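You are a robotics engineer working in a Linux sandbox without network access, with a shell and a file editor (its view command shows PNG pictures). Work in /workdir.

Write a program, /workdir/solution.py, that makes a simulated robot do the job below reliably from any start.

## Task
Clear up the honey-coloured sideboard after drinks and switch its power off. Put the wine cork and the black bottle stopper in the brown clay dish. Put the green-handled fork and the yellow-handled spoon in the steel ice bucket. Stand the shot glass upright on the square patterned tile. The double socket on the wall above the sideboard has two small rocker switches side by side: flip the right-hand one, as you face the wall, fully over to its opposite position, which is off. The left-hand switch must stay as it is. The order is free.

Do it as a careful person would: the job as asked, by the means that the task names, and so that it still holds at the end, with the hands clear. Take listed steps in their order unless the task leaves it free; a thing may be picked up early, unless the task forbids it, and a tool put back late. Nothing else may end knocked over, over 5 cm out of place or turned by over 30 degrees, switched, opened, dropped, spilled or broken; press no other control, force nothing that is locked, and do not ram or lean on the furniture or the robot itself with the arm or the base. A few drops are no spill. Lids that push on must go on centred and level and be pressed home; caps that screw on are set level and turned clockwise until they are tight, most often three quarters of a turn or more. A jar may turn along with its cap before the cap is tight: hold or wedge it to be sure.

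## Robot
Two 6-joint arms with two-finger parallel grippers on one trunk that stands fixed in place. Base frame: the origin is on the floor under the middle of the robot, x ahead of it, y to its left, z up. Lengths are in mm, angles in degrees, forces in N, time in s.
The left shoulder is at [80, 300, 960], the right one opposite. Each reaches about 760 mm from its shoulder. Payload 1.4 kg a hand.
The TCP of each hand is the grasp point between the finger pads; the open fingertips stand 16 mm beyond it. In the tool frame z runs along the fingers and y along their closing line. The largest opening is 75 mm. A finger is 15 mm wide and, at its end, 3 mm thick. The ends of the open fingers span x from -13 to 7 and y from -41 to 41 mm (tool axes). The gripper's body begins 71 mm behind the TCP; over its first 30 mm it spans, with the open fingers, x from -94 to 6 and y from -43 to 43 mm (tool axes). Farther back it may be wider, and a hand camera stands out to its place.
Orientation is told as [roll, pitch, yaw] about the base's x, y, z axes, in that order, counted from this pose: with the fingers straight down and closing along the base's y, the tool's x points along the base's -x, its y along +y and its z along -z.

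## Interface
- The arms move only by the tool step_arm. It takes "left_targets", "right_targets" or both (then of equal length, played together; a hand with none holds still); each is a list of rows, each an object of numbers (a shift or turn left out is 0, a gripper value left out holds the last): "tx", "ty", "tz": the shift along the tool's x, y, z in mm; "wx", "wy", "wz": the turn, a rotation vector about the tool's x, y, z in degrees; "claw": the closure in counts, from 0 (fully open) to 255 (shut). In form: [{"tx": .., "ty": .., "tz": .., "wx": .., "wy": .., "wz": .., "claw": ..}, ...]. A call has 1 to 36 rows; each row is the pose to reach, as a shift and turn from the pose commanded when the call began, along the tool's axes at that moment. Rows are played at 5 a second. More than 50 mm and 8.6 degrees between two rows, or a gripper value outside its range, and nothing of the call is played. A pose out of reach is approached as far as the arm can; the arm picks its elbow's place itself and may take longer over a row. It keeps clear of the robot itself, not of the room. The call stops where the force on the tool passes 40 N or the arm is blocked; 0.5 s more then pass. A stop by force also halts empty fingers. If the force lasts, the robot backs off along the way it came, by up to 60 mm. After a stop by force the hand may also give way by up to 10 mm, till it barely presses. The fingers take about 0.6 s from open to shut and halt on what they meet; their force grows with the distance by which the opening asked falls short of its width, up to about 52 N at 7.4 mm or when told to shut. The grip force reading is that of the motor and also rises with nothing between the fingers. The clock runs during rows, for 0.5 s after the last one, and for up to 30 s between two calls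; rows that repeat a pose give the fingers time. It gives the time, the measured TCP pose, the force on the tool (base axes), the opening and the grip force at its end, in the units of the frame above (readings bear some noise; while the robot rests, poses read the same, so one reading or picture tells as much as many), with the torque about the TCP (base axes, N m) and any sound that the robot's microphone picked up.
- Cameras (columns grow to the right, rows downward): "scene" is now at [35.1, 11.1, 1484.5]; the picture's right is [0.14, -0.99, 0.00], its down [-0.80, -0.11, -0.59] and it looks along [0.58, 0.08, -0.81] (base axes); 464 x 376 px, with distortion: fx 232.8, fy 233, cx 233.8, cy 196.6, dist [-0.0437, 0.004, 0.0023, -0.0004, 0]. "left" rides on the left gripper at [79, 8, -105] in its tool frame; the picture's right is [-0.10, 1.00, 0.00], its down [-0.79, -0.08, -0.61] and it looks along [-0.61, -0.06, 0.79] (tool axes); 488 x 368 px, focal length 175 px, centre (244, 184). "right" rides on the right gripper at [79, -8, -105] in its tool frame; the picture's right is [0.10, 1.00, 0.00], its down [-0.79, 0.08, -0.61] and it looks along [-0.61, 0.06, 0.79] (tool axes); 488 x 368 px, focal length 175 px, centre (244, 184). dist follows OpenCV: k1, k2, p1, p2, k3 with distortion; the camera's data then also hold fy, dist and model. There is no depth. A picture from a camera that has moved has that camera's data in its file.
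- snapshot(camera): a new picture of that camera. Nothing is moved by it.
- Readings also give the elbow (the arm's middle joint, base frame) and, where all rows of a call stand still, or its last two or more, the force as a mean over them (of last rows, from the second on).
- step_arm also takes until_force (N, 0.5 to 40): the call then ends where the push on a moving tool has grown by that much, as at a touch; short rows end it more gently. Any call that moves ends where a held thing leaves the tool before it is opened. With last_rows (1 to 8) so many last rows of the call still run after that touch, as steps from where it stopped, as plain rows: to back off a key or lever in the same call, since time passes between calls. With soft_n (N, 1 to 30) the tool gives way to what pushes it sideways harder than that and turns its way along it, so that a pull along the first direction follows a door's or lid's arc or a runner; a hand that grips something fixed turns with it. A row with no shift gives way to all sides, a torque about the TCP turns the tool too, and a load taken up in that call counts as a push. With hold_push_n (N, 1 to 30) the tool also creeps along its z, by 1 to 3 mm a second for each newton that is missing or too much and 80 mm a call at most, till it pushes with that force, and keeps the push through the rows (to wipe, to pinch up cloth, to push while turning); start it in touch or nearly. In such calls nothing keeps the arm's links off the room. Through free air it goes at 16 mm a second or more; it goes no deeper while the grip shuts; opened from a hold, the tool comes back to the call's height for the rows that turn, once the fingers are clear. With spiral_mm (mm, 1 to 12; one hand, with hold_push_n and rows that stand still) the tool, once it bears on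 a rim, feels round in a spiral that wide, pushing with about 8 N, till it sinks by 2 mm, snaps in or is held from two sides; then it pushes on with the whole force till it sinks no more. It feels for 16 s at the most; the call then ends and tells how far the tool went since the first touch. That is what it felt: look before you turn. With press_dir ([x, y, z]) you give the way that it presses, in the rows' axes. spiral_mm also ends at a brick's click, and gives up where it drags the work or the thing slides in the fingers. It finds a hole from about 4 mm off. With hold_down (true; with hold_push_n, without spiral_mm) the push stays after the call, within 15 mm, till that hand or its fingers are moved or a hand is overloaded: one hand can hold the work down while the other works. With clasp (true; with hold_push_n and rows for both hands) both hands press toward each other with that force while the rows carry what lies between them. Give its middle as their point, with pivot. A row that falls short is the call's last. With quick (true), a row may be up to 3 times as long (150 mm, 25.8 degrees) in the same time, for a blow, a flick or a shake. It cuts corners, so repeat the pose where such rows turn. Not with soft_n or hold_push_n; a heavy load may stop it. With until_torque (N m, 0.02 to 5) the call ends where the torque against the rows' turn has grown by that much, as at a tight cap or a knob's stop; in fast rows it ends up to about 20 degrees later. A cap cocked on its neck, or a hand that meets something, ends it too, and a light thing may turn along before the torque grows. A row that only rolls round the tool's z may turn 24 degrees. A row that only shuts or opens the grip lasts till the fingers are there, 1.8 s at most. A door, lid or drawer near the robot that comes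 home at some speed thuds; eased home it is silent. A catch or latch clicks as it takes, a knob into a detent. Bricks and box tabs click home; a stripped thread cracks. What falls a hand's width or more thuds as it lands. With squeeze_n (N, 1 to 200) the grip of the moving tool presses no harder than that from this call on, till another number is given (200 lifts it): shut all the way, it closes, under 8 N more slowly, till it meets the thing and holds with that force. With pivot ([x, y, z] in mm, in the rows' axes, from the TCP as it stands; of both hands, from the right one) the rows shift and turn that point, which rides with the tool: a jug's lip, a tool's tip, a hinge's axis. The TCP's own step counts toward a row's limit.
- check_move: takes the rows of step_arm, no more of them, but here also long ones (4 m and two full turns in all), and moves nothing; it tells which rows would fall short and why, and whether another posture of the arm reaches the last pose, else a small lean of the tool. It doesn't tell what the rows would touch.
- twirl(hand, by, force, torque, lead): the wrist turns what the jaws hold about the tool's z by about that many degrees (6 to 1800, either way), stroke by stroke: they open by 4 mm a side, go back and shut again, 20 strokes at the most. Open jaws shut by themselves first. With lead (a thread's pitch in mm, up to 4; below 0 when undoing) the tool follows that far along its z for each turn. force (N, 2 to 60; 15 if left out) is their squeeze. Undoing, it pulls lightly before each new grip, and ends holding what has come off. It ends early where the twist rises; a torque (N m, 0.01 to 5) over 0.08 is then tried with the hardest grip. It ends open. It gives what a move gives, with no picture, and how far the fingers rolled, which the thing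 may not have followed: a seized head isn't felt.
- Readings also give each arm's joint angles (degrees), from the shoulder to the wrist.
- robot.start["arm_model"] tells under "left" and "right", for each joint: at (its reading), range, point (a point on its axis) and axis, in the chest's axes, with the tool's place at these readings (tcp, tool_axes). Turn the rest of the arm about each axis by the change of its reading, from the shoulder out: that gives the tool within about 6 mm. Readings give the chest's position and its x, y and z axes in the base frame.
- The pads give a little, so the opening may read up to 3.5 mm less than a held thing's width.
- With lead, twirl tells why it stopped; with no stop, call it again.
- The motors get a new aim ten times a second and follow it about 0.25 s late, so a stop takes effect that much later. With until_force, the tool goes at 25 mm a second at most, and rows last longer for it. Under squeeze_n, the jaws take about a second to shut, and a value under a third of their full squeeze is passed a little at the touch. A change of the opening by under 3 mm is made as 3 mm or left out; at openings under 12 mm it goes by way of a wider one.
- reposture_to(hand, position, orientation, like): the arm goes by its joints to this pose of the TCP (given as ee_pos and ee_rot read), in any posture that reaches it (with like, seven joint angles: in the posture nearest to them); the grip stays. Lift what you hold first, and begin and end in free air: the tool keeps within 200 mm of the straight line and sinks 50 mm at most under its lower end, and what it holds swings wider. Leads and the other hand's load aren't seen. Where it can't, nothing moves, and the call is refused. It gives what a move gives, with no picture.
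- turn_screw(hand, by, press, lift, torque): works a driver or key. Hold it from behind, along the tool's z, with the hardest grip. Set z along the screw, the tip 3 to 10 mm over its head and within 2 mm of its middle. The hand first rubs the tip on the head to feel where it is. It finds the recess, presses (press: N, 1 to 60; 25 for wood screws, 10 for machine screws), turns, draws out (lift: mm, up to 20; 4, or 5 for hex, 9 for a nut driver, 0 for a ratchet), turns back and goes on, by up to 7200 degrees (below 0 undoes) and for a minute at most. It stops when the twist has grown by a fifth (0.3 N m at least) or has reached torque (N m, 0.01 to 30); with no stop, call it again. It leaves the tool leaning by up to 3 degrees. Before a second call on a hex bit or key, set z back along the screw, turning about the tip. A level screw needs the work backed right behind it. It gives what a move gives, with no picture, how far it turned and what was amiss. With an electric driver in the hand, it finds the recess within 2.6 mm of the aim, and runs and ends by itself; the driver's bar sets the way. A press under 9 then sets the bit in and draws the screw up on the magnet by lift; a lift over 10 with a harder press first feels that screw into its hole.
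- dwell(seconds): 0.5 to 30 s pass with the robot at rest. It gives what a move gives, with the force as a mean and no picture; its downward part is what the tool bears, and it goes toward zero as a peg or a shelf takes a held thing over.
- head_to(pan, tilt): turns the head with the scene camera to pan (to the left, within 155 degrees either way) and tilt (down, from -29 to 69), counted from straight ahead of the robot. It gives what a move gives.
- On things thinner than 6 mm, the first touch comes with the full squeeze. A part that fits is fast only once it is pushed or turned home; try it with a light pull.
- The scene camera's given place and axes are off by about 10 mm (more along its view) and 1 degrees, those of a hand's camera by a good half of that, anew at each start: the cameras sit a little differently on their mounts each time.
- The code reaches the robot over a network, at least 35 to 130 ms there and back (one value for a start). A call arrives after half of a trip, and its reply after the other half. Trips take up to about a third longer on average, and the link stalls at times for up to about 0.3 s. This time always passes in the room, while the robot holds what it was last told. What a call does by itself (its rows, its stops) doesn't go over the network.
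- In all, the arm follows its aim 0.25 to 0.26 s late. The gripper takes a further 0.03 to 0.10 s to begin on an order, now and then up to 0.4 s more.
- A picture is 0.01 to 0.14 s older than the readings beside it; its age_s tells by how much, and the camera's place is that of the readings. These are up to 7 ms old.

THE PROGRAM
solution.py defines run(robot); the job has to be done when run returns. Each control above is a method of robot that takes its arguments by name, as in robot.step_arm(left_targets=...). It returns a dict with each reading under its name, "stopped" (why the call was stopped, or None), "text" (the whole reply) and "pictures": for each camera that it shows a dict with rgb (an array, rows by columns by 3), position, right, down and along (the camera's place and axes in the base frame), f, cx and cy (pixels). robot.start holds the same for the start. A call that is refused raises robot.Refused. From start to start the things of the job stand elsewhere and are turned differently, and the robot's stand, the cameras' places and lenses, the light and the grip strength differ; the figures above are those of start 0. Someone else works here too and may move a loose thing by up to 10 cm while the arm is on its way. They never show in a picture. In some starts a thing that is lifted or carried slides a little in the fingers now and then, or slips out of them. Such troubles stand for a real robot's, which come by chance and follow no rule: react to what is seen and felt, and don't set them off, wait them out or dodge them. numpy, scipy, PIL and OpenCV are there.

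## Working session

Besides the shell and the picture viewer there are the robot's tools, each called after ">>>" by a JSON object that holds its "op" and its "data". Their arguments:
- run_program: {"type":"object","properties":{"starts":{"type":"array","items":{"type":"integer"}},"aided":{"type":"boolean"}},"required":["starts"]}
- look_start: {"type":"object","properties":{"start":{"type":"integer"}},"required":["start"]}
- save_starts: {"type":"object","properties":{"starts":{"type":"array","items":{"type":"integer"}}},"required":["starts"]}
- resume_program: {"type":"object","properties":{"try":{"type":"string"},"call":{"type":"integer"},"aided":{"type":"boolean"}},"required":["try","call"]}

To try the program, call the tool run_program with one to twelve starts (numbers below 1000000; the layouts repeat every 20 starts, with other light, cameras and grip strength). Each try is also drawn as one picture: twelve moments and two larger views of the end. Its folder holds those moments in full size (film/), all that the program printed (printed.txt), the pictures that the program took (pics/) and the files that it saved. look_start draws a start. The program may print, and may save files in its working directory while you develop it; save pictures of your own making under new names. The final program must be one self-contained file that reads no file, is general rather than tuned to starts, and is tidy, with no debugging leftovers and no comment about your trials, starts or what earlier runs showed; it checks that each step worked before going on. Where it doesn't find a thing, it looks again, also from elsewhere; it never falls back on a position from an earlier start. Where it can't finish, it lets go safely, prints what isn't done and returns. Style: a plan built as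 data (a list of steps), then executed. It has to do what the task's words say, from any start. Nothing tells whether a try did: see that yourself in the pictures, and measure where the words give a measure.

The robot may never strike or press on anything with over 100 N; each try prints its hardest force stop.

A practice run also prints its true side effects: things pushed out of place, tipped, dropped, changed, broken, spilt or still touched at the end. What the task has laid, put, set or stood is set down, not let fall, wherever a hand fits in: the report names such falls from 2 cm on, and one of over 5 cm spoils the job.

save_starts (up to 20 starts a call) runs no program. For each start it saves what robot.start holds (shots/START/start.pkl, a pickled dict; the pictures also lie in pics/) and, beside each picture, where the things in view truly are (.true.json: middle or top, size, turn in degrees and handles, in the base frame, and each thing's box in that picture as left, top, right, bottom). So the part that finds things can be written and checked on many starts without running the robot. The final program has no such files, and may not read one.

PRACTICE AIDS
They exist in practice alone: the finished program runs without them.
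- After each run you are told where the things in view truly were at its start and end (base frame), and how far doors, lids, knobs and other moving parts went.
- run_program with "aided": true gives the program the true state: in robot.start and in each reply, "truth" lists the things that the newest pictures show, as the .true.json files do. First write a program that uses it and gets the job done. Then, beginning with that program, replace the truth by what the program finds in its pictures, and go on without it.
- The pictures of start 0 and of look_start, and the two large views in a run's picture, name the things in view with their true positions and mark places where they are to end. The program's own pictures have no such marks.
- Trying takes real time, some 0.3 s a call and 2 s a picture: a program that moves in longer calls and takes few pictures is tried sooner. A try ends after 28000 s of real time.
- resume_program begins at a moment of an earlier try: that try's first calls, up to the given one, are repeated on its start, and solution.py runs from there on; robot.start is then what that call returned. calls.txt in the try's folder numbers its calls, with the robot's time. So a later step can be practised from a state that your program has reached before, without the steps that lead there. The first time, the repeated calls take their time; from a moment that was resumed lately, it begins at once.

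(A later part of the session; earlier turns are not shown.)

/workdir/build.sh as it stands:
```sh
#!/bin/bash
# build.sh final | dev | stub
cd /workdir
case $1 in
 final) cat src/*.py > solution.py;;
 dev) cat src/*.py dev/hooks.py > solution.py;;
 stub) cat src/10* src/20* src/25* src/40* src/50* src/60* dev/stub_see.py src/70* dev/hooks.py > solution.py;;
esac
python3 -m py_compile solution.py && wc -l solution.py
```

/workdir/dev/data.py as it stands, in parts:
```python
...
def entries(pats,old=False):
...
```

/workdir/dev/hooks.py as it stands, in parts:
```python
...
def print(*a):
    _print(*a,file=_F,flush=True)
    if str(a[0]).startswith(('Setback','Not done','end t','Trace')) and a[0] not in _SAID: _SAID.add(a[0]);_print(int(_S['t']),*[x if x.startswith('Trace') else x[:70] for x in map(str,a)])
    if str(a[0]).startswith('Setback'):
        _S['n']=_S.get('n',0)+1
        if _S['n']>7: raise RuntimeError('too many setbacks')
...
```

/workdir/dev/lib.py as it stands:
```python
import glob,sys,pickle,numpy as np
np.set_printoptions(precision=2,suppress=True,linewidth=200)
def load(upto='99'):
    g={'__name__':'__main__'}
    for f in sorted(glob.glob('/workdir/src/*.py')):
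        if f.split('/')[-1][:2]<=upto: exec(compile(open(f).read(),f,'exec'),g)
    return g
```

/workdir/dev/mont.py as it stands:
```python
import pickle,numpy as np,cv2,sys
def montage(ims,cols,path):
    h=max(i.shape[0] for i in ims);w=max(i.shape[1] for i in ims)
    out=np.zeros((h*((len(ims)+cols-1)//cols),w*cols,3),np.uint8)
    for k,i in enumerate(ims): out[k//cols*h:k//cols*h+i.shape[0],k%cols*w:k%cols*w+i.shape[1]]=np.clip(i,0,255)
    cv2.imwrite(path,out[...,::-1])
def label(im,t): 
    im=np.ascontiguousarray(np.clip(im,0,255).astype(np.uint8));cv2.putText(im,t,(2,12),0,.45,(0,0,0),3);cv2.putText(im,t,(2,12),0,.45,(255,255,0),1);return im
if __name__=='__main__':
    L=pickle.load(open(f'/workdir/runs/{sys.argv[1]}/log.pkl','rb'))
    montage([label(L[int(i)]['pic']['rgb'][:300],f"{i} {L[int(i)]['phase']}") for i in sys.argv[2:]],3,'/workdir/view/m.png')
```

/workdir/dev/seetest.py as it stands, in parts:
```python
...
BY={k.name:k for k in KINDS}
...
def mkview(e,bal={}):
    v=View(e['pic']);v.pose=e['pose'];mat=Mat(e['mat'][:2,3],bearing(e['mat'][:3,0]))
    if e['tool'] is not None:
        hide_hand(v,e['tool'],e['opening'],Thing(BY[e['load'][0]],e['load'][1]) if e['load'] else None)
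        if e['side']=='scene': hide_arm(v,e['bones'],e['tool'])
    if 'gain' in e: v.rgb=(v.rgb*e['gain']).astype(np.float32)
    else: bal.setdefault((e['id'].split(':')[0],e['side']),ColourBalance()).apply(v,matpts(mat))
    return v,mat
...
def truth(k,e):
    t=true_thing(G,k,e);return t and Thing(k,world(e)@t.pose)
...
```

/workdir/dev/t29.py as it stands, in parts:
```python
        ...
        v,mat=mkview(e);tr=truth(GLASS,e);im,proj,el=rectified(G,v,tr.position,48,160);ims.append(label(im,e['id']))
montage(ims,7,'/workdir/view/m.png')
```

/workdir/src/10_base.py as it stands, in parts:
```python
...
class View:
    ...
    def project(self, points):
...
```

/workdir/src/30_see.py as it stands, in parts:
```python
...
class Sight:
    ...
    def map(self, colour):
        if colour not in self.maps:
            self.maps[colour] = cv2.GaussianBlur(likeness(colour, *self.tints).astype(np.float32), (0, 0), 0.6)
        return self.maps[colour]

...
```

```bash
cd /workdir/dev; export OMP_NUM_THREADS=1 OPENBLAS_NUM_THREADS=1; cat seetest.py; python3 - <<'E'
import pickle,numpy as np
L=pickle.load(open('/workdir/runs/007_start2/log.pkl','rb'))
for i,e in enumerate(L):
    t=e['truth'].get('shot glass')
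    if i>44 and 'shot glass' in e['shown']: print(i,e['side'],t['centre'],t.get('size'),{k:v for k,v in t.items() if k not in('centre','size','name')},np.round(e['pose'][:3,3]))
E
```

```text
from data import *
import time,json
G=load('69');globals().update({k:v for k,v in G.items() if not k.startswith('__')})
BY={k.name:k for k in KINDS}
def matpts(mat): return mat.point(*combinations(np.arange(20,MAT_DEPTH-10,8),np.arange(20,MAT_LENGTH/2,8)))
def mkview(e,bal={}):
    v=View(e['pic']);v.pose=e['pose'];mat=Mat(e['mat'][:2,3],bearing(e['mat'][:3,0]))
    if e['tool'] is not None:
        hide_hand(v,e['tool'],e['opening'],Thing(BY[e['load'][0]],e['load'][1]) if e['load'] else None)
        if e['side']=='scene': hide_arm(v,e['bones'],e['tool'])
    if 'gain' in e: v.rgb=(v.rgb*e['gain']).astype(np.float32)
    else: bal.setdefault((e['id'].split(':')[0],e['side']),ColourBalance()).apply(v,matpts(mat))
    return v,mat
def world(e):
    "truth frame -> program frame"
    m=e['truth'].get('green table protector')
    return np.eye(4) if m is None or e.get('mat') is None else e['mat']@inverse(pose([m['centre'][0]-174,m['centre'][1]-595,763]))
def truth(k,e):
    t=true_thing(G,k,e);return t and Thing(k,world(e)@t.pose)
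def err(t,tr):
    k=t.kind;d=t.position+k.grip_places[0]*t.axis-tr.position-k.grip_places[0]*tr.axis
    per=90 if k.square else 180 if k is CORK else 360
    a=0 if (t.standing and not k.square) else (bearing(t.pose[:3,0] if k.square else t.axis)-bearing(tr.pose[:3,0] if k.square else tr.axis)+per/2)%per-per/2
    return d,a
def draw(v,things,col=(255,0,255),z=1):
    im=cv2.resize(v.rgb,None,fx=z,fy=z,interpolation=cv2.INTER_CUBIC);im[cv2.resize(v.hidden.astype(np.uint8),None,fx=z,fy=z,interpolation=0)>0]*=.75
    for t in things:
        for _,_,S in LOOKS[t.kind][1]:
            for p in v.project(outline(v,[carry(t.pose,s) for s in S])[0]): cv2.circle(im,tuple(np.rint((p+.5)*z-.5).clip(-9,5000).astype(int).tolist()),0,col,-1)
    return im
def inbucket(k,e): return k in(FORK,SPOON) and e['truth'][TN[k.name]]['foot_top_z'][1]>830
def picfile(p):
    j=json.load(open(p+'.json'));j['rgb']=cv2.imread(p+'.png')[...,::-1].copy();return j
WIDE=box(np.arange(350,750,10),np.arange(-300,700,10),[TOP])
def tmat(th):
    m=th.get('green table protector',{'centre':[476,729]})['centre'];return Mat([m[0]-174,m[1]-595],0)
def shot_views():
    from layouts import layout
    for s in sorted(map(int,os.listdir('/workdir/shots'))):
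        st,th=layout(s);T=tmat(th);v=View(st['pictures']['scene'])
        for side in('left','right'):
            L=Linkage(st,side);tool=pose(st[side+'_ee_pos'],Rotation.from_euler('xyz',st[side+'_ee_rot'],degrees=True).as_matrix()@FINGERS_DOWN)
            hide_hand(v,tool,75,None);hide_arm(v,L.skeleton(L.nominal_joints(tool))[0],tool)
        v.hidden=ndimage.binary_dilation(v.hidden,iterations=4)
        ColourBalance().apply(v,matpts(T));v.pose=v.stated@head_correction([v],T)
        yield v,T,dict(truth=th,id=f'shot{s}',mat=T.frame,side='scene',shown=set(th),load=None,phase='shot')
45 scene [476.0, 67.0, 791.0] [44.0, 44.0, 55.0] {'yaw': -177.0, 'tilt': 0, 'foot_top_z': [763.0, 818.0]} [  38.  -14. 1489.]
46 left [476.0, 67.0, 791.0] [44.0, 44.0, 55.0] {'yaw': -177.0, 'tilt': 0, 'foot_top_z': [763.0, 818.0]} [385. 122. 961.]
47 left [476.0, 67.0, 791.0] [44.0, 44.0, 55.0] {'yaw': -177.0, 'tilt': 0, 'foot_top_z': [763.0, 818.0]} [391. 127. 919.]
48 left [532.0, 202.0, 811.0] [44.0, 44.0, 55.0] {'yaw': -173.0, 'tilt': 0, 'foot_top_z': [783.0, 839.0]} [442. 241. 932.]
49 left [539.0, 195.0, 791.0] [44.0, 44.0, 55.0] {'yaw': -109.0, 'tilt': 86, 'foot_top_z': [758.0, 823.0]} [448. 240. 932.]
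50 scene [539.0, 195.0, 791.0] [44.0, 44.0, 55.0] {'yaw': -109.0, 'tilt': 86, 'foot_top_z': [758.0, 823.0]} [  38.  -14. 1489.]
51 left [539.0, 195.0, 791.0] [44.0, 44.0, 55.0] {'yaw': -109.0, 'tilt': 86, 'foot_top_z': [758.0, 823.0]} [518. 149. 946.]
52 right [539.0, 195.0, 791.0] [44.0, 44.0, 55.0] {'yaw': -109.0, 'tilt': 86, 'foot_top_z': [758.0, 823.0]} [ 449. -217.  939.]
53 right [539.0, 195.0, 791.0] [44.0, 44.0, 55.0] {'yaw': -109.0, 'tilt': 86, 'foot_top_z': [758.0, 823.0]} [ 477. -123.  936.]
54 right [539.0, 195.0, 791.0] [44.0, 44.0, 55.0] {'yaw': -109.0, 'tilt': 86, 'foot_top_z': [758.0, 823.0]} [398. 122. 933.]
55 left [539.0, 195.0, 791.0] [44.0, 44.0, 55.0] {'yaw': -109.0, 'tilt': 86, 'foot_top_z': [758.0, 823.0]} [450. 251. 933.]
56 right [539.0, 195.0, 791.0] [44.0, 44.0, 55.0] {'yaw': -109.0, 'tilt': 86, 'foot_top_z': [758.0, 823.0]} [ 608. -316.  937.]
57 right [539.0, 195.0, 791.0] [44.0, 44.0, 55.0] {'yaw': -109.0, 'tilt': 86, 'foot_top_z': [758.0, 823.0]} [ 534.  -28. 1013.]
58 left [539.0, 195.0, 791.0] [44.0, 44.0, 55.0] {'yaw': -109.0, 'tilt': 86, 'foot_top_z': [758.0, 823.0]} [558.  75. 938.]
59 left [539.0, 195.0, 791.0] [44.0, 44.0, 55.0] {'yaw': -109.0, 'tilt': 86, 'foot_top_z': [758.0, 823.0]} [548. 355. 929.]
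60 scene [539.0, 195.0, 791.0] [44.0, 44.0, 55.0] {'yaw': -109.0, 'tilt': 86, 'foot_top_z': [758.0, 823.0]} [  38.  -14. 1489.]
61 left [539.0, 195.0, 791.0] [44.0, 44.0, 55.0] {'yaw': -109.0, 'tilt': 86, 'foot_top_z': [758.0, 823.0]} [510. 149. 943.]
62 right [539.0, 195.0, 791.0] [44.0, 44.0, 55.0] {'yaw': -109.0, 'tilt': 86, 'foot_top_z': [758.0, 823.0]} [ 451. -217.  941.]
63 right [539.0, 195.0, 791.0] [44.0, 44.0, 55.0] {'yaw': -109.0, 'tilt': 86, 'foot_top_z': [758.0, 823.0]} [ 480. -121.  938.]
64 right [539.0, 195.0, 791.0] [44.0, 44.0, 55.0] {'yaw': -109.0, 'tilt': 86, 'foot_top_z': [758.0, 823.0]} [401. 123. 939.]
65 left [539.0, 195.0, 791.0] [44.0, 44.0, 55.0] {'yaw': -109.0, 'tilt': 86, 'foot_top_z': [758.0, 823.0]} [453. 252. 936.]
66 right [539.0, 195.0, 791.0] [44.0, 44.0, 55.0] {'yaw': -109.0, 'tilt': 86, 'foot_top_z': [758.0, 823.0]} [ 607. -311.  938.]
67 right [539.0, 195.0, 791.0] [44.0, 44.0, 55.0] {'yaw': -109.0, 'tilt': 86, 'foot_top_z': [758.0, 823.0]} [ 533.  -31. 1007.]
68 left [539.0, 195.0, 791.0] [44.0, 44.0, 55.0] {'yaw': -109.0, 'tilt': 86, 'foot_top_z': [758.0, 823.0]} [556.  69. 935.]
69 left [539.0, 195.0, 791.0] [44.0, 44.0, 55.0] {'yaw': -109.0, 'tilt': 86, 'foot_top_z': [758.0, 823.0]} [549. 357. 929.]
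70 scene [539.0, 195.0, 791.0] [44.0, 44.0, 55.0] {'yaw': -109.0, 'tilt': 86, 'foot_top_z': [758.0, 823.0]} [  38.  -14. 1489.]
71 right [539.0, 195.0, 791.0] [44.0, 44.0, 55.0] {'yaw': -109.0, 'tilt': 86, 'foot_top_z': [758.0, 823.0]} [ 598. -266.  978.]
72 right [539.0, 195.0, 791.0] [44.0, 44.0, 55.0] {'yaw': -109.0, 'tilt': 86, 'foot_top_z': [758.0, 823.0]} [ 611. -259.  970.]
73 right [539.0, 195.0, 791.0] [44.0, 44.0, 55.0] {'yaw': -109.0, 'tilt': 86, 'foot_top_z': [758.0, 823.0]} [ 637. -263.  971.]
74 right [539.0, 195.0, 791.0] [44.0, 44.0, 55.0] {'yaw': -109.0, 'tilt': 86, 'foot_top_z': [758.0, 823.0]} [ 643. -263.  978.]
75 right [539.0, 195.0, 791.0] [44.0, 44.0, 55.0] {'yaw': -109.0, 'tilt': 86, 'foot_top_z': [758.0, 823.0]} [ 638. -261.  975.]
76 scene [539.0, 195.0, 791.0] [44.0, 44.0, 55.0] {'yaw': -109.0, 'tilt': 86, 'foot_top_z': [758.0, 823.0]} [  38.  -14. 1489.]
77 left [539.0, 195.0, 791.0] [44.0, 44.0, 55.0] {'yaw': -109.0, 'tilt': 86, 'foot_top_z': [758.0, 823.0]} [510. 150. 941.]
78 right [539.0, 195.0, 791.0] [44.0, 44.0, 55.0] {'yaw': -109.0, 'tilt': 86, 'foot_top_z': [758.0, 823.0]} [ 454. -217.  941.]
79 right [539.0, 195.0, 791.0] [44.0, 44.0, 55.0] {'yaw': -109.0, 'tilt': 86, 'foot_top_z': [758.0, 823.0]} [433. -34. 939.]
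80 right [539.0, 195.0, 791.0] [44.0, 44.0, 55.0] {'yaw': -109.0, 'tilt': 86, 'foot_top_z': [758.0, 823.0]} [399. 125. 939.]
81 left [539.0, 195.0, 791.0] [44.0, 44.0, 55.0] {'yaw': -109.0, 'tilt': 86, 'foot_top_z': [758.0, 823.0]} [454. 249. 939.]
82 right [539.0, 195.0, 791.0] [44.0, 44.0, 55.0] {'yaw': -109.0, 'tilt': 86, 'foot_top_z': [758.0, 823.0]} [ 607. -316.  938.]
83 right [539.0, 195.0, 791.0] [44.0, 44.0, 55.0] {'yaw': -109.0, 'tilt': 86, 'foot_top_z': [758.0, 823.0]} [ 589. -157. 1015.]
84 left [539.0, 195.0, 791.0] [44.0, 44.0, 55.0] {'yaw': -109.0, 'tilt': 86, 'foot_top_z': [758.0, 823.0]} [559.  74. 935.]
85 left [539.0, 195.0, 791.0] [44.0, 44.0, 55.0] {'yaw': -109.0, 'tilt': 86, 'foot_top_z': [758.0, 823.0]} [549. 355. 931.]
86 scene [539.0, 195.0, 791.0] [44.0, 44.0, 55.0] {'yaw': -109.0, 'tilt': 86, 'foot_top_z': [758.0, 823.0]} [  38.  -14. 1489.]
87 left [539.0, 195.0, 791.0] [44.0, 44.0, 55.0] {'yaw': -109.0, 'tilt': 86, 'foot_top_z': [758.0, 823.0]} [514. 150. 941.]
88 right [539.0, 195.0, 791.0] [44.0, 44.0, 55.0] {'yaw': -109.0, 'tilt': 86, 'foot_top_z': [758.0, 823.0]} [ 450. -214.  940.]
89 right [539.0, 195.0, 791.0] [44.0, 44.0, 55.0] {'yaw': -109.0, 'tilt': 86, 'foot_top_z': [758.0, 823.0]} [431. -37. 937.]
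90 right [539.0, 195.0, 791.0] [44.0, 44.0, 55.0] {'yaw': -109.0, 'tilt': 86, 'foot_top_z': [758.0, 823.0]} [398. 124. 931.]
91 left [539.0, 195.0, 791.0] [44.0, 44.0, 55.0] {'yaw': -109.0, 'tilt': 86, 'foot_top_z': [758.0, 823.0]} [455. 251. 937.]
92 right [539.0, 195.0, 791.0] [44.0, 44.0, 55.0] {'yaw': -109.0, 'tilt': 86, 'foot_top_z': [758.0, 823.0]} [ 607. -312.  942.]
93 right [539.0, 195.0, 791.0] [44.0, 44.0, 55.0] {'yaw': -109.0, 'tilt': 86, 'foot_top_z': [758.0, 823.0]} [ 588. -160. 1008.]
94 left [539.0, 195.0, 791.0] [44.0, 44.0, 55.0] {'yaw': -109.0, 'tilt': 86, 'foot_top_z': [758.0, 823.0]} [559.  74. 936.]
95 scene [539.0, 195.0, 791.0] [44.0, 44.0, 55.0] {'yaw': -109.0, 'tilt': 86, 'foot_top_z': [758.0, 823.0]} [  38.  -14. 1489.]
96 scene [539.0, 195.0, 791.0] [44.0, 44.0, 55.0] {'yaw': -109.0, 'tilt': 86, 'foot_top_z': [758.0, 823.0]} [  38.  -14. 1489.]
97 scene [539.0, 195.0, 791.0] [44.0, 44.0, 55.0] {'yaw': -109.0, 'tilt': 86, 'foot_top_z': [758.0, 823.0]} [  38.  -14. 1489.]
98 scene [539.0, 195.0, 791.0] [44.0, 44.0, 55.0] {'yaw': -109.0, 'tilt': 86, 'foot_top_z': [758.0, 823.0]} [  38.  -14. 1489.]
99 scene [539.0, 195.0, 791.0] [44.0, 44.0, 55.0] {'yaw': -109.0, 'tilt': 86, 'foot_top_z': [758.0, 823.0]} [  38.  -14. 1489.]
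```

```bash
cd /workdir/dev; export OMP_NUM_THREADS=1 OPENBLAS_NUM_THREADS=1; cat > crop.py <<'E'
# crop.py cols name run:idx,.. : crops round the true place of a thing
from seetest import *
ims=[];k=BY[[n for n in BY if sys.argv[2] in n][0]]
for a in sys.argv[3:]:
    r,ii=a.split(':');E=list(entries([r.replace('s','_start')]))
    for i in map(int,ii.split(',')):
        e=E[i];v,mat=mkview(e);t=truth(k,e);c=v.project(t.position);d=np.linalg.norm(t.position-v.eye);h=int(60*v.focal[0]/d)
        M=np.array([[120/h,0,120-c[0]*120/h],[0,120/h,120-c[1]*120/h]])
        ims.append(label(cv2.warpAffine(v.rgb,M,(240,240),flags=cv2.INTER_CUBIC),e['id'][-7:]))
montage(ims,int(sys.argv[1]),'/workdir/view/m.png')
E
python3 crop.py 4 glass 007s2:45,46,49,50,51,54,55,58; cat data.py
```

```text
from lib import *
from mont import *
import glob,os,types
TN={'wine cork':'wine cork','bottle stopper':'bottle stopper','fork':'tapas fork','spoon':'coffee spoon','shot glass':'shot glass','clay dish':'clay cazuela','ice bucket':'ice bucket','tile':'tile coaster'}
def entries(pats,old=False):
    for p in pats:
        for f in sorted(glob.glob(f'/workdir/runs/{p}/log.pkl')):
            L=pickle.load(open(f,'rb'))
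            if isinstance(L,dict): continue
            for i,e in enumerate(L):
                e['id']=f.split('/')[-2].replace('_start','s')+f':{i}';yield e
    if old:
        for i,(r,s,pic,T,th,M,o) in enumerate(pickle.load(open('/workdir/dev/views1.pkl','rb'))):
            m=th['green table protector']['centre'];F=np.eye(4);F[:3,3]=[m[0]-174,m[1]-595,763]
            yield dict(id=f'o{r}:{i}',side=s,pic=pic,pose=T,truth=th,shown=set(th),mat=F,tool=T@np.linalg.inv(M),opening=o,load=None,calibrated=True,phase='cal',bones=None)
def true_thing(G,k,e):
    t=e['truth'].get(TN[k.name])
    if t is None: return None
    tilt=k.tilts[0]
    if t['tilt']>45 and len(k.tilts)>1: tilt=k.tilts[1]
    return G['Thing'](k,k.resting(np.r_[t['centre'][:2],t['foot_top_z'][0]],G['about'](2,t['yaw'])@G['about'](1,tilt)))
def rectified(G,v,centre,half,n=150):
    "crop around centre, turned so that world-up is up"
    z=G['unit'](centre-v.eye);x=G['unit'](np.cross(z,[0,0,1.]));y=np.cross(z,x);g=np.linspace(-half,half,n)
    P=centre+g[None,:,None]*x+g[:,None,None]*y;px=v.project(P)
    im=cv2.remap(v.rgb,px[...,0].astype(np.float32),px[...,1].astype(np.float32),cv2.INTER_CUBIC)
    def proj(Q):
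        d=Q-v.eye;d=d*(np.linalg.norm(centre-v.eye)/(d@z))[...,None]+v.eye-centre
        return (np.stack([d@x,d@y],-1)/half+1)*(n-1)/2
    return im,proj,np.degrees(np.arcsin(-z[2]))
```

View /workdir/view/m.png

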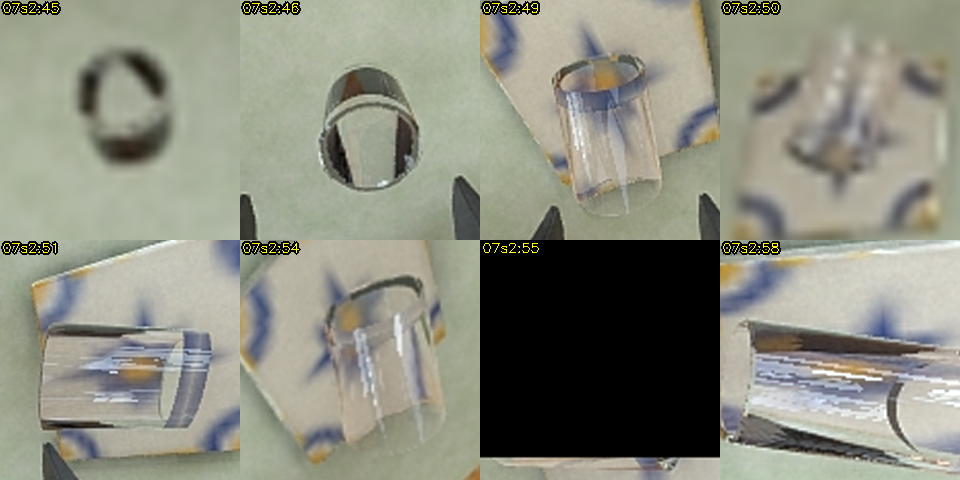

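```bash
cd /workdir; ./build.sh dev; cat runs/01[0134]*/printed.txt | grep -o "Setback.*" | sort | uniq -c | sort -rn; cat dev/brief.sh
```

```text
1975 solution.py
      9 Setback: the switch is out of reach
      2 Setback: the fork has moved
      2 Setback: no way to take the spoon
      1 Setback: the spoon has moved
      1 Setback: the shot glass has moved
      1 Setback: the right arm stopped: stopped in row 4 (right hand): the for
      1 Setback: the right arm stopped: stopped in row 3 (right hand): the force on the tool passed its limit at 49 N (the readings are from after the stop); the commanded pose is now the measured one
      1 Setback: the right arm stopped: stopped in row 3 (right hand): the for
      1 Setback: the right arm cannot reach
      1 Setback: the left arm stopped: stopped in row 8 (left hand): the held 
      1 Setback: the bottle stopper does not stay put
#!/bin/bash
# brief.sh 010 -> notable lines of each debug.txt
for d in /workdir/runs/$1_start*; do echo "== ${d##*/}: $(grep -h 'lower left' $d/debug.txt | awk '{printf "%s/%s ", $3, $NF}') grips $(grep -h 'grip 0 ->' $d/debug.txt | awk '{printf "%s ", $5}')"; grep -E "Setback|STOP|SOUND heard [^c]|MISSING|tips False|AIM|Not done|set_down .* mat" $d/debug.txt | sed -E 's/ (dish|cket|tile|pper|fork|poon|cork|lass) -?[0-9]+,-?[0-9]+( \|)?//g' | cut -c1-110 | head -${2:-8}; done
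```

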